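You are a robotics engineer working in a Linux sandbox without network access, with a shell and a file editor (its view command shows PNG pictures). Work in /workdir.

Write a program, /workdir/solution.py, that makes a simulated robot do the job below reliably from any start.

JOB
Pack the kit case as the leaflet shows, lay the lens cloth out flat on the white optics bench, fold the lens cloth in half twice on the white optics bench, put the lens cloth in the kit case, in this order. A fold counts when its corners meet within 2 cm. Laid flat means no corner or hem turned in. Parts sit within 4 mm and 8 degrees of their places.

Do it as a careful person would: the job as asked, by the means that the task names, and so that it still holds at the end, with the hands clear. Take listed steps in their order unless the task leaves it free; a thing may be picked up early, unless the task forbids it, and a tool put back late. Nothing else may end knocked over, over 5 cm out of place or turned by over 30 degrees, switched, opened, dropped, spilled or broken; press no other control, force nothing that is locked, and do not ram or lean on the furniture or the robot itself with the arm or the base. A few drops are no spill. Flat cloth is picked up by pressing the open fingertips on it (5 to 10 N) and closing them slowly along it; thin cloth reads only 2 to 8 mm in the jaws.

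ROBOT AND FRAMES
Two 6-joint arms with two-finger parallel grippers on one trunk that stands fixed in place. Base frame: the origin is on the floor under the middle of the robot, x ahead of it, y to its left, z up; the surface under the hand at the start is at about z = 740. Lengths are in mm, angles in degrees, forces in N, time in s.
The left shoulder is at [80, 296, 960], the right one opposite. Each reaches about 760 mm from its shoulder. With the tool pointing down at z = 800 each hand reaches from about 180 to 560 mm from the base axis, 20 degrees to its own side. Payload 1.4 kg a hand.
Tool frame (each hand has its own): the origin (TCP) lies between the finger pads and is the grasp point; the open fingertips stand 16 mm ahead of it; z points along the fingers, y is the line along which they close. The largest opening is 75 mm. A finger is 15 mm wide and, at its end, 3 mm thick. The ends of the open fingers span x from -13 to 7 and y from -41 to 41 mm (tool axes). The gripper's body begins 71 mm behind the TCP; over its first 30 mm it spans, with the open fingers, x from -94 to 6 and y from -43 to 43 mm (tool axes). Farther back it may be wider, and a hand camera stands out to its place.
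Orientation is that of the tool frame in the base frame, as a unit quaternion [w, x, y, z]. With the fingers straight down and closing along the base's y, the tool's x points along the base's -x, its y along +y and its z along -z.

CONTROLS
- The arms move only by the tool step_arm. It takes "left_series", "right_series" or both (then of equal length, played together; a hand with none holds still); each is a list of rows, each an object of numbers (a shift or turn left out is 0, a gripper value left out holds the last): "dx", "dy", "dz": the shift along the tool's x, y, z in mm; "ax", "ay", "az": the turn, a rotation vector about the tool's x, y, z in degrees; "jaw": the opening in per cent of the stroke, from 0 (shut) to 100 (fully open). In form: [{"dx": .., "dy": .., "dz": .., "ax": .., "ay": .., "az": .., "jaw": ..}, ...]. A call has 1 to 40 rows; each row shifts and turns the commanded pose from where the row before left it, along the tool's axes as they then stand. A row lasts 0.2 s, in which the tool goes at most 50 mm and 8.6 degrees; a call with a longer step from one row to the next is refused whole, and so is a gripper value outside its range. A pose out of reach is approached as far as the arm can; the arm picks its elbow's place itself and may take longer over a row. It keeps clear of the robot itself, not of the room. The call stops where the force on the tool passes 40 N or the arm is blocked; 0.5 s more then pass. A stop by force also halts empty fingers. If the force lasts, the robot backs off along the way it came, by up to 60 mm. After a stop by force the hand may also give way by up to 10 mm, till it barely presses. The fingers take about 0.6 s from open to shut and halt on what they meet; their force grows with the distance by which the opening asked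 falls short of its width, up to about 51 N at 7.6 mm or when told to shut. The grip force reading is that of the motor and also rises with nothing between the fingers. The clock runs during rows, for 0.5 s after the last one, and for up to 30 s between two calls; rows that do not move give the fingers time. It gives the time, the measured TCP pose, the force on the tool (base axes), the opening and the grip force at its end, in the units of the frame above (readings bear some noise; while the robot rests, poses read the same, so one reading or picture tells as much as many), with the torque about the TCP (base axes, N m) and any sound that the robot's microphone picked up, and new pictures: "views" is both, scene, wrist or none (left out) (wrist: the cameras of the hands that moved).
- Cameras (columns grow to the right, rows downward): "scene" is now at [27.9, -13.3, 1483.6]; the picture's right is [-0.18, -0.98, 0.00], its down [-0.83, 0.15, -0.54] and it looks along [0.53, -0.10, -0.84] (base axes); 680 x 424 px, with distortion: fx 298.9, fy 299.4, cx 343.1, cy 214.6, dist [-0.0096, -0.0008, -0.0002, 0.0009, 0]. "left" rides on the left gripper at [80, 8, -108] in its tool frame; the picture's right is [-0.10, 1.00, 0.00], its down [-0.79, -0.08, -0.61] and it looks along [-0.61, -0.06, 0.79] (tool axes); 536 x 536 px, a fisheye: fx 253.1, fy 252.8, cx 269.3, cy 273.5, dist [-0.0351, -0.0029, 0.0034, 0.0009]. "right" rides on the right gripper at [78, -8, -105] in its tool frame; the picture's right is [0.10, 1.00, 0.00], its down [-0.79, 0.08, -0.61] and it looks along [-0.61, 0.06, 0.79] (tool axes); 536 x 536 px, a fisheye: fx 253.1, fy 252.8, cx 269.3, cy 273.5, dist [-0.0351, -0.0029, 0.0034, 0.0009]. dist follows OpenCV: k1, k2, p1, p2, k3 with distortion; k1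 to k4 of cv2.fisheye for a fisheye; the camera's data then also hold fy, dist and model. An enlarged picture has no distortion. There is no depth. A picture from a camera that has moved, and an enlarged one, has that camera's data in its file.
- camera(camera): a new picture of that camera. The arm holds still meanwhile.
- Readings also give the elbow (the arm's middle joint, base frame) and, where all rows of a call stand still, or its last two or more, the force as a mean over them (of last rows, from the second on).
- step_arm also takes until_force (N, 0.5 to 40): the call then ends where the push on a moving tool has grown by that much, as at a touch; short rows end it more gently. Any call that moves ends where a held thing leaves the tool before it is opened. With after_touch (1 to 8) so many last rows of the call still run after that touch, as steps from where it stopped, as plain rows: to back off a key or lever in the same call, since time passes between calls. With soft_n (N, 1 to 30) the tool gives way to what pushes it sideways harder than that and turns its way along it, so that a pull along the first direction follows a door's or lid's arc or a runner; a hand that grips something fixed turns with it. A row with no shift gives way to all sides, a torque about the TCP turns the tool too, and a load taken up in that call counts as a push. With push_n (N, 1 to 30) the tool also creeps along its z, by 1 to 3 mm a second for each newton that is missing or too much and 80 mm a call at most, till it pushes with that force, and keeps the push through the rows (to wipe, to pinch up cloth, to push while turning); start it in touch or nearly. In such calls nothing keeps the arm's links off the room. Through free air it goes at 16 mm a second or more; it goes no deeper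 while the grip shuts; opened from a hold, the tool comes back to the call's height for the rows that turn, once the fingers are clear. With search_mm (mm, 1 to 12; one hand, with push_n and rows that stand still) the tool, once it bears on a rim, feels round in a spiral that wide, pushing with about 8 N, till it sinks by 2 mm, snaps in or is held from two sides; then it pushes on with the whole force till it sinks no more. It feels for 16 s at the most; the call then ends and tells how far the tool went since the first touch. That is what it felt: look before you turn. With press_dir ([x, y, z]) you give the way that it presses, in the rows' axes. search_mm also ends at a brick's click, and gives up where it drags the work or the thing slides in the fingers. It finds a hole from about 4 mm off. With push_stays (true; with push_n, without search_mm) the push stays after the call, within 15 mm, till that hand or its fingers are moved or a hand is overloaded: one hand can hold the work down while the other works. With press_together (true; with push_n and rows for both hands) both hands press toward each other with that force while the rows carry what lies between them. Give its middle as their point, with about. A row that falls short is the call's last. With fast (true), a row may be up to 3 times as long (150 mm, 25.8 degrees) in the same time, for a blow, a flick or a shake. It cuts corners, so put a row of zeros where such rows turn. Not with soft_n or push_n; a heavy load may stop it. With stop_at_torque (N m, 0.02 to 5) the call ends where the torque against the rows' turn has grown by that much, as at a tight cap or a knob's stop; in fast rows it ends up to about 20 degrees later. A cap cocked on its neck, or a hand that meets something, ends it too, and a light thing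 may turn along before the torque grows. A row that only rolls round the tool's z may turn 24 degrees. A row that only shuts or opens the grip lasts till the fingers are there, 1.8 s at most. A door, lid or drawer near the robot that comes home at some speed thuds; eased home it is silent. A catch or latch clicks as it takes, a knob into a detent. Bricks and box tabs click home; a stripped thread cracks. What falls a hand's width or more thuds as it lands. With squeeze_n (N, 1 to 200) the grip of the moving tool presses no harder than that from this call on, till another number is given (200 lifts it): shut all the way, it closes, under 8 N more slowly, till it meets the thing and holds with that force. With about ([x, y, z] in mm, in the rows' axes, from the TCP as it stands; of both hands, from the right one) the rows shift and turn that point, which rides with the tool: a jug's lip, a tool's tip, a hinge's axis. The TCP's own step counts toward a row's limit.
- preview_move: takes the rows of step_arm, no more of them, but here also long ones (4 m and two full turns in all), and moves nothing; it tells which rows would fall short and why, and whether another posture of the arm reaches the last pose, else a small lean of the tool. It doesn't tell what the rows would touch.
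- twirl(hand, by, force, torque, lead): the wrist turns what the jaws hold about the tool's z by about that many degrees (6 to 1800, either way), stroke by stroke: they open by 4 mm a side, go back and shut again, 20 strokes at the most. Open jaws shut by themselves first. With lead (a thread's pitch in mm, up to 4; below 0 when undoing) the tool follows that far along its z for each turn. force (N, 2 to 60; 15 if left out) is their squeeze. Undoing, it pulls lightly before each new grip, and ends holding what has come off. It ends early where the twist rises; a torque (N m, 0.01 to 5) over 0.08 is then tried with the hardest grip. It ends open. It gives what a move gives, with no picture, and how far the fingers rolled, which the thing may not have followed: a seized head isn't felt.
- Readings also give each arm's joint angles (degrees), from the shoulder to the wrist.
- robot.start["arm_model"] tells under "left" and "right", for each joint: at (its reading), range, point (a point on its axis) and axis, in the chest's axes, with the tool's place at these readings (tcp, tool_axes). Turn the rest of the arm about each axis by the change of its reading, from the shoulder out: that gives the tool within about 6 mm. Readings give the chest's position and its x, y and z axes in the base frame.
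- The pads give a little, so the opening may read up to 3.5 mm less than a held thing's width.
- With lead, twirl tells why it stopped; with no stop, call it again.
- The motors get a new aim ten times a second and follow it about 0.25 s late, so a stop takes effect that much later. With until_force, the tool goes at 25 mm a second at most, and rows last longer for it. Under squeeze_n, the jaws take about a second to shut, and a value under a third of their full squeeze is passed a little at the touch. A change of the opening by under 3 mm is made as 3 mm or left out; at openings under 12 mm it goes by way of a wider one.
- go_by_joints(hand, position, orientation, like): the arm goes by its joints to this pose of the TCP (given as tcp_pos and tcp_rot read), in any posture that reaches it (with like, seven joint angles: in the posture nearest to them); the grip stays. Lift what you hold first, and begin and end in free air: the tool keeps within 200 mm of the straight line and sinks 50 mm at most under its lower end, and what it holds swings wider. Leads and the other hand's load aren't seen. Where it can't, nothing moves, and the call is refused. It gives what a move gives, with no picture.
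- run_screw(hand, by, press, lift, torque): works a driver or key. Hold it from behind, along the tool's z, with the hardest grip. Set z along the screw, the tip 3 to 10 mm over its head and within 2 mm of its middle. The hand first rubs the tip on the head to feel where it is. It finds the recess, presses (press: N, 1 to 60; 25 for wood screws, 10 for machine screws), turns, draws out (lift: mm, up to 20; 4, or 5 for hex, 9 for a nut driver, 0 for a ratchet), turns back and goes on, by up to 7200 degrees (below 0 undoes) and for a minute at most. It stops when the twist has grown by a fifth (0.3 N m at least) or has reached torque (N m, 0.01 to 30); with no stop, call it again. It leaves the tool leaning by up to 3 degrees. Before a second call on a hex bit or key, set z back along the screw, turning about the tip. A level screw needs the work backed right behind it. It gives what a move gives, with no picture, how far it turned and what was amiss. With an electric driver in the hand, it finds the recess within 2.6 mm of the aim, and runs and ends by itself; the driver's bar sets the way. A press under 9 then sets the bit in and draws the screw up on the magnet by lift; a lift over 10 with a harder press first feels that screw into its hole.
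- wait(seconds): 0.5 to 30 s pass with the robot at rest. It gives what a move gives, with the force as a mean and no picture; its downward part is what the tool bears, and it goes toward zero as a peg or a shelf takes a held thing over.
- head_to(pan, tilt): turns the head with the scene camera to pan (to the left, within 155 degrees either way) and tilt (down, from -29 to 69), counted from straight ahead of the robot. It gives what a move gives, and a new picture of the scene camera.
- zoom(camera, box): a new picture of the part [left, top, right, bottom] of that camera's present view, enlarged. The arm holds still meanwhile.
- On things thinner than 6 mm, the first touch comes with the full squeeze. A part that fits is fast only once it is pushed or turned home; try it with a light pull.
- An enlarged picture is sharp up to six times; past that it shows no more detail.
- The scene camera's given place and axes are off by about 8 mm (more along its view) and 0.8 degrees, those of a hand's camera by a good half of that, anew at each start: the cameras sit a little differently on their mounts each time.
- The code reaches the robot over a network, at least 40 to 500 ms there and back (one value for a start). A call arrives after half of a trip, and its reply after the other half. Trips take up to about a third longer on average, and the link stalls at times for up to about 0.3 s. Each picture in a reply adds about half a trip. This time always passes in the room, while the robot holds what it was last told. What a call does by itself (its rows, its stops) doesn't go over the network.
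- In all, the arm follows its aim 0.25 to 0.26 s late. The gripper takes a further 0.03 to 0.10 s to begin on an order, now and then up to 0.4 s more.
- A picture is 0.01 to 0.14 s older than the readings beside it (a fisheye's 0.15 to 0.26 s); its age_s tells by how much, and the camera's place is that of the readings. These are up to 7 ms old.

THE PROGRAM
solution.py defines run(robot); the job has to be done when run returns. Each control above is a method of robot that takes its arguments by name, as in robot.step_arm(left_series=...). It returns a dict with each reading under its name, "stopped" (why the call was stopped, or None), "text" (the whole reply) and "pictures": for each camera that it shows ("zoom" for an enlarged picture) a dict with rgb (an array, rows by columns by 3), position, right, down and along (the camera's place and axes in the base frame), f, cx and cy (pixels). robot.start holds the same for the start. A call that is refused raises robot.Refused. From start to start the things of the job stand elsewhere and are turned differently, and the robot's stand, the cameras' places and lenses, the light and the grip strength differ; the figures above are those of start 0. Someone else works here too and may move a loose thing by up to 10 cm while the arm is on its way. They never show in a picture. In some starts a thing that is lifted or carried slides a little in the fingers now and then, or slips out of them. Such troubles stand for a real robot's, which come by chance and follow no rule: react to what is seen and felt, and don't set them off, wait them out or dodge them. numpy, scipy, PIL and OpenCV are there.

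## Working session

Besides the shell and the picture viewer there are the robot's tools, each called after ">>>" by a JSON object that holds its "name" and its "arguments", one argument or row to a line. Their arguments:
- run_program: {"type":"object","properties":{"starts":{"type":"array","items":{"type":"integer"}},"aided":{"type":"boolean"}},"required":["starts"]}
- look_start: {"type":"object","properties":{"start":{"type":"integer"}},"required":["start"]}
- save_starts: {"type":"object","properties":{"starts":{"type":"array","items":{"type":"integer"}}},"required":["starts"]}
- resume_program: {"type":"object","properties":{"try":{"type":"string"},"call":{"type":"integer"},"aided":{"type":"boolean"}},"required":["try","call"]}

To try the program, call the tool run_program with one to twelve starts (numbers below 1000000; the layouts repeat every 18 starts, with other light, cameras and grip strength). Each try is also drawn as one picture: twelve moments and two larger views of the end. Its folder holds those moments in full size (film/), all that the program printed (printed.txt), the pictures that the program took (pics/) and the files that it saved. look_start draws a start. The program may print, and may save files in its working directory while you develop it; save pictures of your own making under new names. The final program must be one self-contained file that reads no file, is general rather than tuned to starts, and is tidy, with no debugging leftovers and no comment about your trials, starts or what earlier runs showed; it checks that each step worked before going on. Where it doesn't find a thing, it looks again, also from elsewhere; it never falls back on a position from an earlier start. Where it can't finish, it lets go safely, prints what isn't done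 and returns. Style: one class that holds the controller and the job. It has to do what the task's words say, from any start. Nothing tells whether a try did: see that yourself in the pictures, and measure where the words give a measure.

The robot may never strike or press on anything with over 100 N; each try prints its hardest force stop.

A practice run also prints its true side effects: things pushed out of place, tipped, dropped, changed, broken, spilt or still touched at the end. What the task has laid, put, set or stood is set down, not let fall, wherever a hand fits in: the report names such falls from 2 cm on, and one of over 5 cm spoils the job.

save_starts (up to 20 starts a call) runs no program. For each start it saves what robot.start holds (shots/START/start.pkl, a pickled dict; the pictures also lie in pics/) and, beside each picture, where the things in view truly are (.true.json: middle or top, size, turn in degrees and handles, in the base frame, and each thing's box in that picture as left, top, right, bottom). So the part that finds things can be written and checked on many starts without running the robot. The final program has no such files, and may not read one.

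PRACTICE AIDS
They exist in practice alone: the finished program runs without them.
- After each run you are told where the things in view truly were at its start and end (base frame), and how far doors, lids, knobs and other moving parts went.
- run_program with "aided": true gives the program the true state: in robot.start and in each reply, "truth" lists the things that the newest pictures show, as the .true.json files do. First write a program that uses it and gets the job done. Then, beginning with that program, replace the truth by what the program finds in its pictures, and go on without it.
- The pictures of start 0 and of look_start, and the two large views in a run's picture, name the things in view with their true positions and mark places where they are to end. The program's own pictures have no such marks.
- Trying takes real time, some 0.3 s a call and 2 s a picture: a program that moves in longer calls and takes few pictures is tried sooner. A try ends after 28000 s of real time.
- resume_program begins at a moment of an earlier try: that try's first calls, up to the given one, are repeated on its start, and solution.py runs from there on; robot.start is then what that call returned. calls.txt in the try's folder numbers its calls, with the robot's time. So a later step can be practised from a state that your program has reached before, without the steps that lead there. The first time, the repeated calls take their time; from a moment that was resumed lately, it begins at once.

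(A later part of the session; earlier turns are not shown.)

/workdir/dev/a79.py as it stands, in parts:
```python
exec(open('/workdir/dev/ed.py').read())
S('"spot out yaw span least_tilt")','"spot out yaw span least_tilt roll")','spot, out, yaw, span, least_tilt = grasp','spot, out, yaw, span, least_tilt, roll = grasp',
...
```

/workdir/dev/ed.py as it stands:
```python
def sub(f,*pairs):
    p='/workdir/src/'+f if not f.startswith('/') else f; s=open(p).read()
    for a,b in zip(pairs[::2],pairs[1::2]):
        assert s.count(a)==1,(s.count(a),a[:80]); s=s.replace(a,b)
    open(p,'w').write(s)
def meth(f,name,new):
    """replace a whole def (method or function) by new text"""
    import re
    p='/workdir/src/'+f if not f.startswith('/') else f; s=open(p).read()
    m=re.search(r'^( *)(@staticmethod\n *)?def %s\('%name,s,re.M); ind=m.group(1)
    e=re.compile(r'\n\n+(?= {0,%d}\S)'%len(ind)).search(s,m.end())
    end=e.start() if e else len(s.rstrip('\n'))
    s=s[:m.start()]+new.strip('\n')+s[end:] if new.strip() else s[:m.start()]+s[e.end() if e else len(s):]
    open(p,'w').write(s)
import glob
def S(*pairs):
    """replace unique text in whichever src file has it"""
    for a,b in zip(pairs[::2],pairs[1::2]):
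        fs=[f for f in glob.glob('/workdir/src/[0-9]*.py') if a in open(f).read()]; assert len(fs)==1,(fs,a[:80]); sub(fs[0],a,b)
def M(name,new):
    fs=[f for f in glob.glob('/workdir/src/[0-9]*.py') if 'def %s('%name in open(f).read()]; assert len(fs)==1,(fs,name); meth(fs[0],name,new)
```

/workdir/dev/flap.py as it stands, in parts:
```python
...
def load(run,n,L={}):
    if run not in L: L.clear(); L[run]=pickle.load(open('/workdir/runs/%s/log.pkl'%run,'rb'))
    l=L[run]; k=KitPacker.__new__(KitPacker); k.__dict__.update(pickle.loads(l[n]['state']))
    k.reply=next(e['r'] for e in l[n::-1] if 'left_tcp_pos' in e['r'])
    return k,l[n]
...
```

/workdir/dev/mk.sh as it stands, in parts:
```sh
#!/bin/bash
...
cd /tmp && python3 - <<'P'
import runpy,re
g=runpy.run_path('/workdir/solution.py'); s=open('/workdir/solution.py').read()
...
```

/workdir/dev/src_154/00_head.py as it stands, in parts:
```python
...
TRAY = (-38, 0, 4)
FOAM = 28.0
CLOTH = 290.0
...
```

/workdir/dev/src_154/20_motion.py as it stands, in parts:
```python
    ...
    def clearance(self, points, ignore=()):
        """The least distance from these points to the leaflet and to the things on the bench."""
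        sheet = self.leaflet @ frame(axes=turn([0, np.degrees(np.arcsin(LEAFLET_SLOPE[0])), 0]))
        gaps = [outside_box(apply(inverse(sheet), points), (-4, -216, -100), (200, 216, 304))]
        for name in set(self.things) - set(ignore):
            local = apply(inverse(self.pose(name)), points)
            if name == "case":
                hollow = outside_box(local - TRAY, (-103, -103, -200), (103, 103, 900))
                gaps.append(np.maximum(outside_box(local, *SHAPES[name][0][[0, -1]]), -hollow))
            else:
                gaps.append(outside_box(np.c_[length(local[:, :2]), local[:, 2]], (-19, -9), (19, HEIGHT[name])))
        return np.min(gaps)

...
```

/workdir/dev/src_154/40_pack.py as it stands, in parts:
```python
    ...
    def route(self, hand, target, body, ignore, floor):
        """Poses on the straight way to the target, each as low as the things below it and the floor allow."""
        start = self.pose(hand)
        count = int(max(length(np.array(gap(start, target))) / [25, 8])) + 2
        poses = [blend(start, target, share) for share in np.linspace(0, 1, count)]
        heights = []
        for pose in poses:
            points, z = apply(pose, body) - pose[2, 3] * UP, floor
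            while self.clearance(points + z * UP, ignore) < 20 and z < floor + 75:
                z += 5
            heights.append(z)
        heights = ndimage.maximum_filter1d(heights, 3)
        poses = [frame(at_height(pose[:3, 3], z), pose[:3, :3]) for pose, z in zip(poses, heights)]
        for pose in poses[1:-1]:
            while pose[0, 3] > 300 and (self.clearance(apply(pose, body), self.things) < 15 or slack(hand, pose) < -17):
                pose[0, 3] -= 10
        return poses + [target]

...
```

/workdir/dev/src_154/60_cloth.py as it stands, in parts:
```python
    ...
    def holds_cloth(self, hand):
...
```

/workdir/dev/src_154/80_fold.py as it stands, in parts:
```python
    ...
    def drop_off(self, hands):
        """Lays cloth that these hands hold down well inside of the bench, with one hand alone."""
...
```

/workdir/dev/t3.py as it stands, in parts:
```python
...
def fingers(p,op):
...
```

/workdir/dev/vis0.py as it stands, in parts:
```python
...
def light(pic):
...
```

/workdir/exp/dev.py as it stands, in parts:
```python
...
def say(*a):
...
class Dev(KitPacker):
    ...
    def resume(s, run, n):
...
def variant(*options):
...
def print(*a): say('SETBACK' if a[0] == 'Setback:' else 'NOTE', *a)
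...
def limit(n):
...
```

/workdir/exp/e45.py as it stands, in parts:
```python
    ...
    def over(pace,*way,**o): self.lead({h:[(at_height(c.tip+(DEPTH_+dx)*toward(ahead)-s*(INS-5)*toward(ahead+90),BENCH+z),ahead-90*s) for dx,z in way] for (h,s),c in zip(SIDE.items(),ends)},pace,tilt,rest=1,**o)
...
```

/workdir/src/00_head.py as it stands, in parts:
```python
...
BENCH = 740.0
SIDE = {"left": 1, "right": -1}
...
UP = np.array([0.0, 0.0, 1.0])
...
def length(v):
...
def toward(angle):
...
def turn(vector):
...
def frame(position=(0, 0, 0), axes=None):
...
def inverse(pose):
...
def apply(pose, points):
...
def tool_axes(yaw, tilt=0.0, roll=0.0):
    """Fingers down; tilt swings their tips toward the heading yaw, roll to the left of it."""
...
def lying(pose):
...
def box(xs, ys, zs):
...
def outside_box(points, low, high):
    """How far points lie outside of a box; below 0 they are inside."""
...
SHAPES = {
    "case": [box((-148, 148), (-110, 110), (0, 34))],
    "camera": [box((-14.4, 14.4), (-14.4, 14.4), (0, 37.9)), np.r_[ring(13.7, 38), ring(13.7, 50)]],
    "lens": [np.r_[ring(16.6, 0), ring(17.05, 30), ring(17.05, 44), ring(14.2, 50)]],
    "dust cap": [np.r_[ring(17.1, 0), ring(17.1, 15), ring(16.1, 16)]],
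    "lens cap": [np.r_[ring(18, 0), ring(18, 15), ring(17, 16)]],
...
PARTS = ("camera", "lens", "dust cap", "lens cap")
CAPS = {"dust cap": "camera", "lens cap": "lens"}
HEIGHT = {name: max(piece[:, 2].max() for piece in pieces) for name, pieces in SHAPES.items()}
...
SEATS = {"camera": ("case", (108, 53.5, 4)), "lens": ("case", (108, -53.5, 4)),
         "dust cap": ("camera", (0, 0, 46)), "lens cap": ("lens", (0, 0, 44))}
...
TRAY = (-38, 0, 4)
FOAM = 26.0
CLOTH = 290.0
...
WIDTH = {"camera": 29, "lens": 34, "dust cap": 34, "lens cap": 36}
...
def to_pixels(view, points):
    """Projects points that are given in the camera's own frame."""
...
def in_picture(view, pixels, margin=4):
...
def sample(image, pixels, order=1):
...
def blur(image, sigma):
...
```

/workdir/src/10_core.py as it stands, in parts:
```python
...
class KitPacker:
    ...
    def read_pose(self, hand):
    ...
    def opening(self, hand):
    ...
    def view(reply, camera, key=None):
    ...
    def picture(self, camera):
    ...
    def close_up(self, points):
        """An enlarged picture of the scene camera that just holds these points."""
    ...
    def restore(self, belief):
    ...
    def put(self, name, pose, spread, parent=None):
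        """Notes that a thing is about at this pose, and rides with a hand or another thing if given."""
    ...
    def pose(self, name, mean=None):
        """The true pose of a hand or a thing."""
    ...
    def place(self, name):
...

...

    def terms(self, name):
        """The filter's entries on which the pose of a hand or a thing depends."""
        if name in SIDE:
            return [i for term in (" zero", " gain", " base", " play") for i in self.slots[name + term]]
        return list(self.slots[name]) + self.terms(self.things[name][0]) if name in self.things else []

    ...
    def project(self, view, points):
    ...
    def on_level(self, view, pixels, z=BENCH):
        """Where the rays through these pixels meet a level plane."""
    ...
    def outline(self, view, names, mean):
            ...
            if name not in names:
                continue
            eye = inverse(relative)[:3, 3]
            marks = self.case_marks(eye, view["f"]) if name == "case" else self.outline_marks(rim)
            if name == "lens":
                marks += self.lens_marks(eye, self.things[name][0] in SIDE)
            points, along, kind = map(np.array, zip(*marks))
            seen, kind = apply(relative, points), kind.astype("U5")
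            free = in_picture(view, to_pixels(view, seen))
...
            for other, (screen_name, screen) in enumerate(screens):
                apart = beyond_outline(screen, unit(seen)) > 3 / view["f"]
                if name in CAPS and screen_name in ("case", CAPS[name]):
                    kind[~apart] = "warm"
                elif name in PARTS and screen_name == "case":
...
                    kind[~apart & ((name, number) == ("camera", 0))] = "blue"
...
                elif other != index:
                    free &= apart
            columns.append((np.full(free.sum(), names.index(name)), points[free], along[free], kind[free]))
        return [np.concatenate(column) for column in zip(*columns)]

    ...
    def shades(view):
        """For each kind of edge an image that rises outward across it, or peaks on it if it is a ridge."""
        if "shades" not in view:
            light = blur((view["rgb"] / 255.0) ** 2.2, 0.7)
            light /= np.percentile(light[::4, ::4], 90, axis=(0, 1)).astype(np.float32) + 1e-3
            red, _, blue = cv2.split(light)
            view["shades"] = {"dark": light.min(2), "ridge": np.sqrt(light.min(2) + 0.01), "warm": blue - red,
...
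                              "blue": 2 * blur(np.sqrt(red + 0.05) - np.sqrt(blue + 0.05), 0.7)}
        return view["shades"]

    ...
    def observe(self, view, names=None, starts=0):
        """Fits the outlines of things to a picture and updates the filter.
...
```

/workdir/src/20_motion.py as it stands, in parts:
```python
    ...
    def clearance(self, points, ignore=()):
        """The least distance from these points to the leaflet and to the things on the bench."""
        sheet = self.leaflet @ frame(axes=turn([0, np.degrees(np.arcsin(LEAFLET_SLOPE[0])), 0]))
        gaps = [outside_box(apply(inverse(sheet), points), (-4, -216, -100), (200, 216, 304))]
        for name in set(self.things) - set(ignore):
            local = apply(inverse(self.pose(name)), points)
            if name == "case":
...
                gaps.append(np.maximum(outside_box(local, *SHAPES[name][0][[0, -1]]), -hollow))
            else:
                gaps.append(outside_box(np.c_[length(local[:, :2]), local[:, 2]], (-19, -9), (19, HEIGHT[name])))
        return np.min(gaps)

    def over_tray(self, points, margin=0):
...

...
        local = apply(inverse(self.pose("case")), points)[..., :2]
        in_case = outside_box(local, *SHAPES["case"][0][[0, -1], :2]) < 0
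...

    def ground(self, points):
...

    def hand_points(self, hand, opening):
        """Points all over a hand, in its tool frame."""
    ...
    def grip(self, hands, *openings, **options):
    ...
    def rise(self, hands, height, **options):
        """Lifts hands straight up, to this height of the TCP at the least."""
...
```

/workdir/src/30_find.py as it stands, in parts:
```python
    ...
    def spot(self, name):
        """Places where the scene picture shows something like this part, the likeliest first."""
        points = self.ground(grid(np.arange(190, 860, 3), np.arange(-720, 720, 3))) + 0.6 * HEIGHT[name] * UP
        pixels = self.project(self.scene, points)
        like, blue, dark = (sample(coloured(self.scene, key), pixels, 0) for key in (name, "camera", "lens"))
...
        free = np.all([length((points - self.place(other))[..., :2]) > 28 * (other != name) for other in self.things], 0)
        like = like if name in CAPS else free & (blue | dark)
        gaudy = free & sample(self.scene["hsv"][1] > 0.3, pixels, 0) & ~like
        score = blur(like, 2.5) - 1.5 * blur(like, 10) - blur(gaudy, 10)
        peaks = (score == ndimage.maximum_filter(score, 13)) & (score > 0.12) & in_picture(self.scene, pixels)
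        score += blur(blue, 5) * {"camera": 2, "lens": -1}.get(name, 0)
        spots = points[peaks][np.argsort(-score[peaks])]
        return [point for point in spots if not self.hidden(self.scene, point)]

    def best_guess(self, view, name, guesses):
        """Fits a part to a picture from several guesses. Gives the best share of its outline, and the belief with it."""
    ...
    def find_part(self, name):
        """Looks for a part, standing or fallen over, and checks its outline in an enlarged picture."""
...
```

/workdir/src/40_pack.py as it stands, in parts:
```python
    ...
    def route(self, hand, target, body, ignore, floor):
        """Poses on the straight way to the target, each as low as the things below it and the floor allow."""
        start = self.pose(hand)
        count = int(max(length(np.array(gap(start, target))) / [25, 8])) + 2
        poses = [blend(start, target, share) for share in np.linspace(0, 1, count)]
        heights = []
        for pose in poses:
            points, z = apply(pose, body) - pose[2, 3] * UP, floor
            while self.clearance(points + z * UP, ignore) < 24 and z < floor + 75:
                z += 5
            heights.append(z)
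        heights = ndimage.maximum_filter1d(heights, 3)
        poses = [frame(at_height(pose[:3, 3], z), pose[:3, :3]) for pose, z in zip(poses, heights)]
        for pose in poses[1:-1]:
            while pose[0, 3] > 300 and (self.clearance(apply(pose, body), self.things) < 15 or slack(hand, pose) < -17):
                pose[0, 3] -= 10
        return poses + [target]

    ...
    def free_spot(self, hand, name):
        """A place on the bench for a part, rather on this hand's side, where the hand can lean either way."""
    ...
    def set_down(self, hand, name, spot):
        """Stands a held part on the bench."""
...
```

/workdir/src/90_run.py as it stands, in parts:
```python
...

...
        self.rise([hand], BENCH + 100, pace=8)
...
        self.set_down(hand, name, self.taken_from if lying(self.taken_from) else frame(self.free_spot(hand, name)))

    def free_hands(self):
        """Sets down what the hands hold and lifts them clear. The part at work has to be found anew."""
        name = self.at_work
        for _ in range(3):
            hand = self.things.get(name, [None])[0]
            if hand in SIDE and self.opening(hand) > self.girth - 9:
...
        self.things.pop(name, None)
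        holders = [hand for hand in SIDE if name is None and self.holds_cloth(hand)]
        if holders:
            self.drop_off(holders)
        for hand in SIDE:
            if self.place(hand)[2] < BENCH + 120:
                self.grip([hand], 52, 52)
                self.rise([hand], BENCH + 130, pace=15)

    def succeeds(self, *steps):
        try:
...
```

```bash
cd /workdir; cat > /tmp/e.py <<'E'
exec(open('/workdir/dev/ed.py').read())
S('FOAM = 28.0','FOAM = 26.0',
'''                elif name in PARTS and screen_name == "case":
                    apart |= self.things[name][0] is None and self.over_tray(self.place(name))
                    kind[~apart & ((name, number) == ("camera", 0))] = "blue"
                    free &= apart | (kind != "dark") & (apply(self.pose(name, mean), points)[:, 2] > BENCH + FOAM)
''','''                elif name in PARTS and screen_name == "case":
                    apart |= floor == TRAY[2]
                    kind[~apart & ((name, number) == ("camera", 0))] = "blue"
                    kind[~apart & (kind == "dark") & (floor == FOAM)] = "black"
                    free &= apart | (kind != "dark") & (apply(self.pose(name, mean), points)[:, 2] > BENCH + FOAM + 2)
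''',
'''            free = in_picture(view, to_pixels(view, seen))
''','''            free = in_picture(view, to_pixels(view, seen))
            floor = self.floor_under(self.middle(name)) if self.things[name][0] is None else 0
''',
'''"warm": blue - red,
''','''"warm": blue - red,
                              "black": 0.1 * np.log(light.min(2).clip(max=0.06) + 0.003),
''',
'''        free = np.all([length((points''','''        value = sample(self.scene["hsv"][2], pixels)
        on_foam = self.floor_under(self.on_level(self.scene, pixels, BENCH + FOAM)) == FOAM
        dark &= ~on_foam | (value < 0.7 * np.median(np.r_[value[on_foam], 0]))
        free = np.all([length((points''',
'''                hollow = outside_box(local - TRAY, (-103, -103, -200), (103, 103, 900))
''','''                hollow = np.minimum(outside_box(local - TRAY, (-103, -103, -200), (103, 103, 900)),
                                    outside_box(local, (76, -104, FOAM), (144, 104, 900)))
''',
'''    def terms(self, name):''','''    def middle(self, name):
        return apply(self.pose(name), HEIGHT[name] / 2 * UP)

    def terms(self, name):''',
'< 20 and z < floor + 75','< 24 and z < floor + 75')
M('ground','''
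    def floor_under(self, points):
        """How high over the bench that lies which is under these points: the bench, the tray's floor or the foam."""
        local = apply(inverse(self.pose("case")), points)[..., :2]
        in_case = outside_box(local, *SHAPES["case"][0][[0, -1], :2]) < 0
        return in_case * np.where(local[..., 0] > 72, FOAM, TRAY[2])

    def ground(self, points):
        return points * [1, 1, 0] + (BENCH + self.floor_under(points))[..., None] * UP
''')
M('free_hands','''
    def put_back(self, hand, name):
        """Sets a held part down on the bench, also one that has sagged in the fingers."""
        self.girth = min(self.girth, self.opening(hand) + 1.5)
        self.rise([hand], BENCH + 100, pace=8)
        self.succeeds(functools.partial(self.inspect_hold, hand, name))
        self.set_down(hand, name, self.taken_from if lying(self.taken_from) else frame(self.free_spot(hand, name)))

    def free_hands(self):
        """Sets down what the hands hold and lifts them clear. The part at work has to be found anew."""
        name = self.at_work
        for _ in range(3):
            hand = self.things.get(name, [None])[0]
            if hand in SIDE and self.opening(hand) > self.girth - 9:
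                self.succeeds(functools.partial(self.put_back, hand, name))
        self.things.pop(name, None)
        holders = [hand for hand in SIDE if name is None and self.holds_cloth(hand)]
        if holders:
            self.drop_off(holders)
        for hand in SIDE:
            if self.place(hand)[2] < BENCH + 120:
                self.grip([hand], 52, 52)
                self.rise([hand], BENCH + 130, pace=15)
''')
E
python3 /tmp/e.py; grep -n "self.middle\|def middle" src/*.py | cut -c1-120; dev/mk.sh
cat > dev/foam.py <<'E'
exec(open('/workdir/dev/flap.py').read().split("if __name")[0])
np.set_printoptions(precision=1,suppress=True,linewidth=200)
k,e=load('154_start122',51); sc=k.view(e['r'],'scene')
k,e=load('154_start122',52); k.scene=sc
print(np.array(k.spot('lens')))
k2,e=load('154_start122',57); v=k.view(e['r'],'scene','zoom')
k.close_up=lambda p:v
def bg(view,name,g):
    r=KitPacker.best_guess(k,view,name,g); print(len(g),r[0]); return r
k.best_guess=bg
sp=k.spot('lens'); k.spot=lambda n:[p for p in sp if abs(p[1]+358)<40][:1]
print(k.find_part('lens'), k.pose('lens')[:3] if 'lens' in k.things else '')
E
python3 dev/foam.py
```

```text
src/10_core.py:132:    def middle(self, name):
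src/10_core.py:258:            floor = self.floor_under(self.middle(name)) if self.things[name][0] is None else 0
loads; unknown: []
[[ 265. -447.  774.]
 [ 487. -342.  796.]
 [ 742.  558.  770.]
 [ 445. -450.  774.]
 [ 643.  558.  770.]
 [ 532.  558.  770.]
 [ 502.  558.  770.]
 [ 430.  558.  770.]
 [ 352.  558.  770.]
 [ 469.  558.  770.]
 [ 394.  558.  770.]
 [ 490. -396.  796.]
 [ 412. -624.  770.]
 [ 358. -450.  774.]
 [ 595.  -42.  770.]
 [ 478. -282.  796.]]
13 0.6909090909090909
7 0.0990990990990991
False 
```

```bash
cd /workdir; cat > /tmp/e.py <<'E'
exec(open('/workdir/dev/ed.py').read())
S('''        image = blur(self.shades(view)["dark"], 4)''','''        image = blur(self.shades(view)["black" if np.mean(fit["kind"] == "black") > 0.3 else "dark"], 4)''')
M('find_part','''
    def find_part(self, name):
        """Looks for a part, standing or fallen over, and checks its outline in an enlarged picture."""
        seat = self.seat(name) if name in self.handled else None
        for spot in self.spot(name)[:4] + ([] if seat is None else [apply(seat, HEIGHT[name] * UP)]):
            foot, off = self.ground(spot), 12 if self.floor_under(spot) else 5
            view = self.close_up(foot + box((-50, 50), (-50, 50), (0, 50)))
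            guesses = [(frame(foot, turn(yaw * UP)), [off, off, 0, 0, 0, 15 * (name == "camera")])
                       for yaw in ((0, 30, 60) if name == "camera" else (0,))]
            if seat is not None and length((foot - seat[:3, 3])[:2]) < 45:
                cocked = [seat @ frame(3 * toward(way) + UP, turn(20 * toward(way + 90))) for way in range(0, 360, 72)]
                guesses += [(pose, [3, 3, 2, 6, 6, 1], SEATS[name][0]) for pose in [seat] + cocked]
            if self.handled and name not in CAPS:
                middle = self.on_level(view, self.project(view, spot), foot[2] + WIDTH[name] / 2)
                guesses += [(frame(middle - HEIGHT[name] / 2 * toward(yaw), tool_axes(yaw, 90)), [0, off, off, 12, 0, 0])
                            for yaw in range(0, 360, 30)]
            share, belief = self.best_guess(view, name, guesses)
            if share > 0.76:
                self.restore(belief)
                return True
        self.things.pop(name, None)
        return False
''')
E
python3 /tmp/e.py; cat >> dev/foam.py <<'E'
E
sed -i 's/r=KitPacker.best_guess(k,view,name,g); print(len(g),r\[0\]); return r/r=KitPacker.best_guess(k,view,name,g); b=k.belief(); k.restore(r[1]); print(len(g),r[0],k.middle(name),k.pose(name)[:3,2]); ims.append(draw(k,view,name)); k.restore(b); return r/' dev/foam.py
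sed -i '2a ims=[]\ndef draw(k,v,name):\n    o,p,t,kind=k.outline(v,[name],k.mean); im=np.clip(v["rgb"][...,::-1]*2.,0,255).astype(np.uint8).copy()\n    for u,c in zip(k.project(v,apply(k.pose(name),p)),kind): cv2.circle(im,tuple(int(x) for x in u),1,{"dark":(0,0,255),"black":(0,255,0)}.get(c,(255,255,0)),-1)\n    return im' dev/foam.py; echo 'cv2.imwrite("/workdir/dev/m.png",np.hstack(ims))' >> dev/foam.py; python3 dev/foam.py
```

```text
[[ 265. -447.  774.]
 [ 487. -342.  796.]
 [ 742.  558.  770.]
 [ 445. -450.  774.]
 [ 643.  558.  770.]
 [ 532.  558.  770.]
 [ 502.  558.  770.]
 [ 430.  558.  770.]
 [ 352.  558.  770.]
 [ 469.  558.  770.]
 [ 394.  558.  770.]
 [ 490. -396.  796.]
 [ 412. -624.  770.]
 [ 358. -450.  774.]
 [ 595.  -42.  770.]
 [ 478. -282.  796.]]
13 0.550561797752809 [ 510.  -359.8  783. ] [ 0.8 -0.6  0. ]
19 0.7363636363636363 [ 504.9 -358.6  791. ] [0. 0. 1.]
False 
```

View /workdir/dev/m.png

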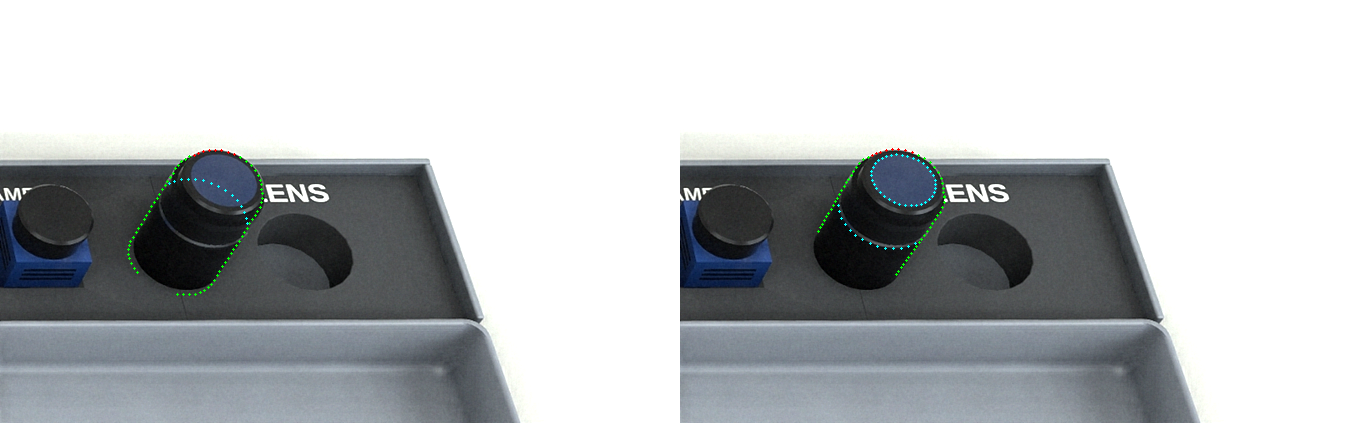

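```bash
cd /workdir; cat > /tmp/e.py <<'E'
exec(open('/workdir/dev/ed.py').read())
S('''                    free &= apart | (kind != "dark") & (apply(self.pose(name, mean), points)[:, 2] > BENCH + FOAM + 2)
''','''                    sunk = (apply(self.pose(name, mean), points)[:, 2] < BENCH + FOAM + 2) & (floor != FOAM)
                    free &= apart | (kind != "dark") & ~sunk
''','if share > 0.76:','if share > (0.7 if self.floor_under(spot) == FOAM else 0.76):')
E
python3 /tmp/e.py; python3 dev/foam.py | tail -5; cat > exp/e55.py <<'E'
CASES=[('154_start122',47,{'G':34}),('154_start120',46,{'G':34})]
def main(k):
    run,n,g=variant(*CASES); globals().update(g); k.resume(run,n); name=k.at_work; k.handled.add(name); limit(n+110); k.girth=G
    if g.get('stop',k.robot.start.get('stopped')): k.traces={'right':np.zeros((2,0,3))}; k.aim['right']=k.read_pose('right')
    say('NOTE result',any(k.succeeds(k.free_hands,functools.partial(k.pack,name)) for _ in range(2)))
E
dev/mk.sh exp/e55.py
```

```text
13 0.5263157894736842 [ 512.2 -361.8  783. ] [ 0.8 -0.6  0. ]
19 0.7786259541984732 [ 505.1 -358.7  791. ] [0. 0. 1.]
True [[   1.     0.     0.   505.1]
 [   0.     1.     0.  -358.7]
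 [   0.     0.     1.   766. ]]
loads; unknown: []
```

```bash
cd /workdir; cat >> dev/foam.py <<'E'
for f in ([487,-342],[490,-396],[506,-408],[495,-350],[490,-370]):
  for st in (3,8):
    k.put('lens',frame([*f,766]),[12,12,0,0,0,0]); b=k.belief(); print(f,st,k.observe(v,['lens'],st),k.middle('lens')); k.restore(b)
E
python3 dev/foam.py | tail -10
```

```text
[487, -342] 3 {'lens': 0.13740458015267176} [ 487. -342.  791.]
[487, -342] 8 {'lens': 0.13740458015267176} [ 487. -342.  791.]
[490, -396] 3 {'lens': 0.7557251908396947} [ 504.1 -360.   791. ]
[490, -396] 8 {'lens': 0.1590909090909091} [ 490. -396.  791.]
[506, -408] 3 {'lens': 0.14393939393939395} [ 506. -408.  791.]
[506, -408] 8 {'lens': 0.7633587786259542} [ 504.7 -360.3  791. ]
[495, -350] 3 {'lens': 0.7786259541984732} [ 504.7 -358.5  791. ]
[495, -350] 8 {'lens': 0.7786259541984732} [ 504.7 -358.5  791. ]
[490, -370] 3 {'lens': 0.7633587786259542} [ 504.4 -359.2  791. ]
[490, -370] 8 {'lens': 0.7633587786259542} [ 504.4 -359.2  791. ]
```

```bash
cd /workdir; cat > /tmp/e.py <<'E'
exec(open('/workdir/dev/ed.py').read())
M('find_part','''
    def guesses(self, view, name, spot):
        """Poses, each with its doubt, that a part seen at a spot may have: standing, cocked on its seat or fallen over."""
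        foot, pixel, off = self.ground(spot), self.project(view, spot), 10 if self.floor_under(spot) else 5
        feet = [foot] + [self.on_level(view, pixel, foot[2])] * int(self.floor_under(spot) == FOAM)
        for place, yaw in itertools.product(feet, (0, 30, 60) if name == "camera" else (0,)):
            yield frame(place, turn(yaw * UP)), [off, off, 0, 0, 0, 15 * (name == "camera")]
        if name in self.handled and length((foot - self.seat(name)[:3, 3])[:2]) < 45:
            cocked = [frame(3 * toward(way) + UP, turn(20 * toward(way + 90))) for way in range(0, 360, 72)]
            for pose in [frame()] + cocked:
                yield self.seat(name) @ pose, [3, 3, 2, 6, 6, 1], SEATS[name][0]
        if self.handled and name not in CAPS:
            middle = self.on_level(view, pixel, foot[2] + WIDTH[name] / 2)
            for yaw in range(0, 360, 30):
                yield frame(middle - HEIGHT[name] / 2 * toward(yaw), tool_axes(yaw, 90)), [0, off, off, 12, 0, 0]

    def find_part(self, name):
        """Looks for a part and checks its outline in an enlarged picture."""
        for spot in self.spot(name)[:4] + ([apply(self.seat(name), HEIGHT[name] * UP)] if name in self.handled else []):
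            view = self.close_up(self.ground(spot) + box((-50, 50), (-50, 50), (0, 50)))
            share, belief = self.best_guess(view, name, self.guesses(view, name, spot))
            if share > (0.7 if self.floor_under(spot) == FOAM else 0.76):
                self.restore(belief)
                return True
        self.things.pop(name, None)
        return False
''')
E
python3 /tmp/e.py; sed -i 's/print(len(g),/print(/; /^for f in/,$d' dev/foam.py; python3 dev/foam.py | tail -4; dev/mk.sh exp/e55.py
```

```text
0.7938931297709924 [ 505.7 -357.   791. ] [0. 0. 1.]
True [[   1.     0.     0.   505.7]
 [   0.     1.     0.  -357. ]
 [   0.     0.     1.   766. ]]
loads; unknown: []
```

>>> {"name": "resume_program", "arguments": {
  "try": "154_start122",
  "call": 47,
  "aided": true
}}

```text
start 122: the program ran to its end; ended at 138 s after 8 calls; force stops 0; side effects: none; picture: runs/155_start122/film.png
truly, at the start (base frame, mm): vision camera middle [523.0, -86.0, 765.0], turned 155.0 degrees; camera lens middle [534.0, -165.0, 765.0], turned -27.0 degrees; dust cap middle [274.0, -60.0, 748.0], turned -130.0 degrees; lens cap middle [441.0, -71.0, 748.0], turned 48.0 degrees; lens cloth middle [413.0, 240.0, 760.0], its own corners [[402.0, 304.0, 741.0], [445.0, 234.0, 741.0], [469.0, 115.0, 741.0], [396.0, 145.0, 755.0]], 21% lying open; white optics bench top [505.0, -30.0, 740.0], turned -90.0 degrees; kit case top [360.0, -355.0, 744.0], turned -90.0 degrees; kit case middle [398.0, -355.0, 757.0], turned -90.0 degrees; leaflet middle [685.0, -63.0, 873.0], turned -90.0 degrees
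truly, at the end (base frame, mm): vision camera middle [505.0, -302.0, 769.0], turned 90.0 degrees; camera lens middle [505.0, -358.0, 791.0], turned -39.0 degrees; dust cap middle [274.0, -60.0, 748.0], turned -130.0 degrees; lens cap middle [441.0, -71.0, 748.0], turned 48.0 degrees; lens cloth middle [413.0, 240.0, 760.0], its own corners [[402.0, 304.0, 741.0], [445.0, 234.0, 741.0], [469.0, 115.0, 741.0], [396.0, 145.0, 755.0]], 21% lying open; white optics bench top [505.0, -30.0, 740.0], turned -90.0 degrees; kit case top [360.0, -355.0, 744.0], turned -90.0 degrees; kit case middle [398.0, -355.0, 757.0], turned -90.0 degrees; leaflet middle [685.0, -63.0, 873.0], turned -90.0 degrees
```

>>> {"name": "resume_program", "arguments": {
  "try": "154_start120",
  "call": 46,
  "aided": true
}}

```text
start 120: the program ran to its end; ended at 182 s after 16 calls; force stops 0; side effects: none; picture: runs/156_start120/film.png
truly, at the start (base frame, mm): vision camera middle [489.0, -26.0, 765.0], turned -128.0 degrees; camera lens middle [555.0, -95.0, 765.0], turned 78.0 degrees; dust cap middle [390.0, -163.0, 748.0], turned 20.0 degrees; lens cap middle [545.0, -181.0, 748.0], turned -34.0 degrees; lens cloth middle [534.0, 214.0, 762.0], its own corners [[513.0, 278.0, 741.0], [562.0, 211.0, 741.0], [588.0, 81.0, 741.0], [501.0, 222.0, 774.0]], 21% lying open; white optics bench top [605.0, -30.0, 740.0], turned -90.0 degrees; kit case top [460.0, -355.0, 744.0], turned -90.0 degrees; kit case middle [498.0, -355.0, 757.0], turned -90.0 degrees
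truly, at the end (base frame, mm): vision camera middle [605.0, -302.0, 769.0], turned -180.0 degrees; camera lens middle [420.0, -64.0, 765.0], turned 86.0 degrees; dust cap middle [390.0, -163.0, 748.0], turned 20.0 degrees; lens cap middle [542.0, -207.0, 748.0], turned -55.0 degrees; lens cloth middle [534.0, 214.0, 762.0], its own corners [[513.0, 278.0, 741.0], [562.0, 211.0, 741.0], [588.0, 81.0, 741.0], [501.0, 222.0, 774.0]], 21% lying open; white optics bench top [605.0, -30.0, 740.0], turned -90.0 degrees; kit case top [460.0, -355.0, 744.0], turned -90.0 degrees; kit case middle [498.0, -355.0, 757.0], turned -90.0 degrees; leaflet middle [795.0, -65.0, 873.0], turned -90.0 degrees
```

```bash
cd /workdir; tail -12 runs/155_start122/out.txt | cut -c1-200; echo; tail -32 runs/156_start120/out.txt | cut -c1-200
```

```text
    o = super().observe(view, names, starts)
  File "solution.py", line 678, in observe
    first = self.match(view, names, terms, guesses[0], (0,))
  File "solution.py", line 627, in match
    owner, places, tangents, kind = self.outline(view, names, moved(step))
                                    ~~~~~~~~~~~~^^^^^^^^^^^^^^^^^^^^^^^^^^
  File "solution.py", line 563, in outline
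    floor = self.floor_under(self.middle(name)) if self.things[name][0] is None else 0
                                                   ~~~~~~~~~~~^^^^^^
KeyError: 'right'

NOTE EXC

         ~~~~^^^
  File "solution.py", line 2011, in main
    say('NOTE result',any(k.succeeds(k.free_hands,functools.partial(k.pack,name)) for _ in range(2)))
                      ~~~^^^^^^^^^^^^^^^^^^^^^^^^^^^^^^^^^^^^^^^^^^^^^^^^^^^^^^^^^^^^^^^^^^^^^^^^^^^
  File "solution.py", line 2011, in <genexpr>
    say('NOTE result',any(k.succeeds(k.free_hands,functools.partial(k.pack,name)) for _ in range(2)))
                          ~~~~~~~~~~^^^^^^^^^^^^^^^^^^^^^^^^^^^^^^^^^^^^^^^^^^^^^
  File "solution.py", line 1811, in succeeds
    step()
    ~~~~^^
  File "solution.py", line 1242, in pack
    self.fetch(name)
    ~~~~~~~~~~^^^^^^
  File "solution.py", line 1232, in fetch
    return self.pick("right", name, grasp)
           ~~~~~~~~~^^^^^^^^^^^^^^^^^^^^^^
  File "solution.py", line 1078, in pick
    if self.observe(self.view(reply, hand), starts=2 * (lift == 60)).get(name, 0) < 0.5:
       ~~~~~~~~~~~~^^^^^^^^^^^^^^^^^^^^^^^^^^^^^^^^^^^^^^^^^^^^^^^^^
  File "solution.py", line 1866, in observe
    o = super().observe(view, names, starts)
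  File "solution.py", line 678, in observe
    first = self.match(view, names, terms, guesses[0], (0,))
  File "solution.py", line 627, in match
    owner, places, tangents, kind = self.outline(view, names, moved(step))
                                    ~~~~~~~~~~~~^^^^^^^^^^^^^^^^^^^^^^^^^^
  File "solution.py", line 563, in outline
    floor = self.floor_under(self.middle(name)) if self.things[name][0] is None else 0
                                                   ~~~~~~~~~~~^^^^^^
KeyError: 'right'

NOTE EXC
```

```bash
cd /workdir; grep -v '^ *[~^]\|File\|^    [a-z]*[ (.]' runs/156_start120/out.txt | head -20 | cut -c1-150; python3 - <<'E'
exec(open('/workdir/dev/ed.py').read())
S('floor = self.floor_under(self.middle(name)) if self.things[name][0] is None else 0','floor = self.floor_under(self.middle(name)) if name in PARTS and self.things[name][0] is None else 0')
E
cat > dev/t.py <<'E'
exec(open('/workdir/dev/flap.py').read().split("if __name")[0])
k,e=load('154_start122',43); print(k.observe(k.view(e['r'],'right'),starts=2))
E
python3 dev/t.py; dev/mk.sh exp/e55.py
```

```text
NOTE variant ('154_start120', 46, {'G': 34})
47 t138/1 r [ 598.6 -412.3  833. ] yaw -15 tilt 32 F [1 0 0] op 28.7    
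48 camera {'camera': 'right'}
49 zoom {'camera': 'scene', 'box': [451, 122, 570, 197]}
50 camera {'camera': 'right'}
51 zoom {'camera': 'scene', 'box': [450, 123, 570, 198]}
52 t154/24 r [407.6 -82.2 810.9] yaw 31 tilt 36 F [ 1  0 -1] op 28.7    
53 t156/25 r [409.4 -82.3 798. ] yaw 31 tilt 36 F [0 0 0] op 28.7    
54 t157/26 r [410.6 -82.2 798.6] yaw 30 tilt 37 F [ 0  1 -1] op 44.6    
55 t159/27 r [407.4 -81.8 850.7] yaw 31 tilt 36 F [ 0 -1 -2] op 44.6    
56 t161/28 r [407.9 -82.1 851.6] yaw 31 tilt 36 F [-1  0  0] op 51.5    
57 t162/28 r [405.5 -81.7 866.4] yaw 31 tilt 36 F [-1 -1  0] op 51.5    
58 t165/29 r [ 245.6 -518.4  978.4] yaw -30 tilt 12 F [-2  1 -1] op 51.5    
59 head_to {'pan': 0.0, 'tilt': 58.76791029005053}
60 zoom {'camera': 'scene', 'box': [389, 138, 606, 274]}
61 zoom {'camera': 'scene', 'box': [329, 197, 426, 257]}
GUESS 61 lens 0.98 [3.8, -9.3, 0.0] axis [0. 0. 1.] None 5s
62 t182/48 r [418.  -75.4 842.7] yaw 30 tilt 32 F [-1 -1  0] op 55.4    
Traceback (most recent call last):
{'case': 0.9743589743589743, 'camera': 0.5, 'lens': 0.8992248062015504, 'lens cap': 0.9827586206896551, 'right': 0.5121951219512195}
loads; unknown: []
```

>>> {"name": "resume_program", "arguments": {
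  "try": "154_start122",
  "call": 47,
  "aided": true
}}

```text
start 122: the program ran to its end; ended at 202 s after 31 calls; force stops 0; side effects: vision lens is still touched; picture: runs/157_start122/film.png
truly, at the start (base frame, mm): vision camera middle [523.0, -86.0, 765.0], turned 155.0 degrees; camera lens middle [534.0, -165.0, 765.0], turned -27.0 degrees; dust cap middle [274.0, -60.0, 748.0], turned -130.0 degrees; lens cap middle [441.0, -71.0, 748.0], turned 48.0 degrees; lens cloth middle [413.0, 240.0, 760.0], its own corners [[402.0, 304.0, 741.0], [445.0, 234.0, 741.0], [469.0, 115.0, 741.0], [396.0, 145.0, 755.0]], 21% lying open; white optics bench top [505.0, -30.0, 740.0], turned -90.0 degrees; kit case top [360.0, -355.0, 744.0], turned -90.0 degrees; kit case middle [398.0, -355.0, 757.0], turned -90.0 degrees; leaflet middle [685.0, -63.0, 873.0], turned -90.0 degrees
truly, at the end (base frame, mm): vision camera middle [505.0, -302.0, 769.0], turned 90.0 degrees; camera lens middle [501.0, -406.0, 816.0], turned -52.0 degrees; dust cap middle [274.0, -60.0, 748.0], turned -130.0 degrees; lens cap middle [441.0, -71.0, 748.0], turned 48.0 degrees; lens cloth middle [413.0, 240.0, 760.0], its own corners [[402.0, 304.0, 741.0], [445.0, 234.0, 741.0], [469.0, 115.0, 741.0], [396.0, 145.0, 755.0]], 21% lying open; white optics bench top [505.0, -30.0, 740.0], turned -90.0 degrees; kit case top [360.0, -355.0, 744.0], turned -90.0 degrees; kit case middle [398.0, -355.0, 757.0], turned -90.0 degrees; leaflet middle [685.0, -63.0, 873.0], turned -90.0 degrees
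```

```bash
cd /workdir; cat runs/157_start122/out.txt | cut -c1-130 | tail -45
```

```text
54 zoom {'camera': 'scene', 'box': [114, 108, 212, 168]}
GUESS 54 lens 0.24 [246.1, 933.3, -34.0] axis [1. 0. 0.] None 5s
55 zoom {'camera': 'scene', 'box': [429, 169, 526, 229]}
GUESS 55 lens 0.78 [0.8, 0.9, 0.0] axis [0. 0. 1.] None 4s
56 t149/38 r [ 506.  -366.4  877.7] yaw -0 tilt 23 F [0 0 2] op 56.1    
    obs r cas91 cam68 len80 rig100 [ 0.2 -1.7  0.3  0.1 -0.1 -0.3]
57 t152/42 r [ 506.8 -364.8  845.9] yaw 0 tilt 23 F [0 0 2] op 56.1    
    obs r cas93 cam75 len82 rig100 [ 0.   0.  -0.4  0.1  0.  -0. ]
58 t154/45 r [ 504.8 -364.2  806.2] yaw 0 tilt 22 F [0 1 0] op 56.1    
    obs r cas94 cam68 len77 rig100 [ 0.1  0.1 -0.5  0.  -0.   0.1]
59 t157/48 r [ 505.1 -363.6  805.4] yaw 0 tilt 22 F [0 0 1] op 33.3 squee=30   
60 t158/51 r [ 499.5 -362.9  810.9] yaw 0 tilt 20 F [ 0  0 -1] op 33.3    
    obs r cas95 cam81 len96 [-0.1 -0.1 -0.5  0.1 -0.  -0. ]
61 t161/55 r [ 502.1 -405.5  836. ] yaw -14 tilt 24 F [ 1  0 -1] op 1.7   stopped in row 4 (right hand): the held thing left the t
SETBACK Setback: the move was stopped: stopped in row 4 (right hand): the held thing left the tool; the commanded pose is now the 
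62 t162/56 r [ 502.2 -405.3  835.9] yaw -14 tilt 24 F [0 0 0] op 51.7    
63 t163/57 r [ 501.8 -404.7  866.1] yaw -14 tilt 23 F [ 0  0 -1] op 51.7    
64 t166/59 r [ 250.7 -519.   981.6] yaw -30 tilt 3 F [-2  1 -1] op 51.7    
65 head_to {'pan': 0.0, 'tilt': 58.76791029005053}
66 zoom {'camera': 'scene', 'box': [378, 172, 601, 311]}
    obs s cas97 
67 zoom {'camera': 'scene', 'box': [490, 255, 587, 315]}
GUESS 67 lens 0.37 [-233.6, -72.3, -30.0] axis [1. 0. 0.] None 5s
68 zoom {'camera': 'scene', 'box': [437, 170, 534, 230]}
GUESS 68 lens 0.77 [1.2, 0.7, 0.0] axis [0. 0. 1.] None 7s
69 t187/95 r [ 503.  -383.7  876. ] yaw -15 tilt 23 F [0 0 0] op 55.8    
    obs r cas93 cam93 len73 rig100 [-0.1 -0.6  0.1  0.1  0.  -0.1]
70 t190/99 r [ 502.9 -386.2  844.2] yaw -15 tilt 23 F [ 0 -1  1] op 55.8    
    obs r cas92 cam100 len76 rig43 [ 0.2 -0.4  0.1  0.  -0.  -0. ]
71 t192/103 r [ 503.3 -384.8  807.9] yaw -15 tilt 22 F [0 0 0] op 55.8    
    obs r cas95 cam100 len72 rig8 [ 0.  -0.3 -0.4 -0.   0.   0. ]
72 t195/106 r [ 502.9 -383.8  805.8] yaw -15 tilt 22 F [-3  0 -1] op 33.0 squee=30   
73 t196/109 r [ 495.8 -382.1  810.6] yaw -15 tilt 20 F [ 0 -1 -2] op 33.0    
    obs r cas94 cam93 len100 [-0.2  0.4 -0.6  0.1 -0.   0. ]
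74 t199/114 r [ 498.2 -404.3  830.8] yaw -15 tilt 23 F [-2  1 -1] op 33.0    
75 camera {'camera': 'right'}
76 zoom {'camera': 'scene', 'box': [443, 157, 561, 230]}
    obs r cas87 cam87 len96 [ 0.7  0.7  1.   0.1 -0.1  0. ]
    obs s cas92 cam94 len0 
77 camera {'camera': 'right'}
78 zoom {'camera': 'scene', 'box': [443, 156, 561, 230]}
    obs r cas68 cam75 len96 [-0.7 -0.2 -0.2 -0.   0.  -0.1]
    obs s cas94 cam88 len0 
SETBACK Setback: the lens or the case is not as expected
NOTE result False
```

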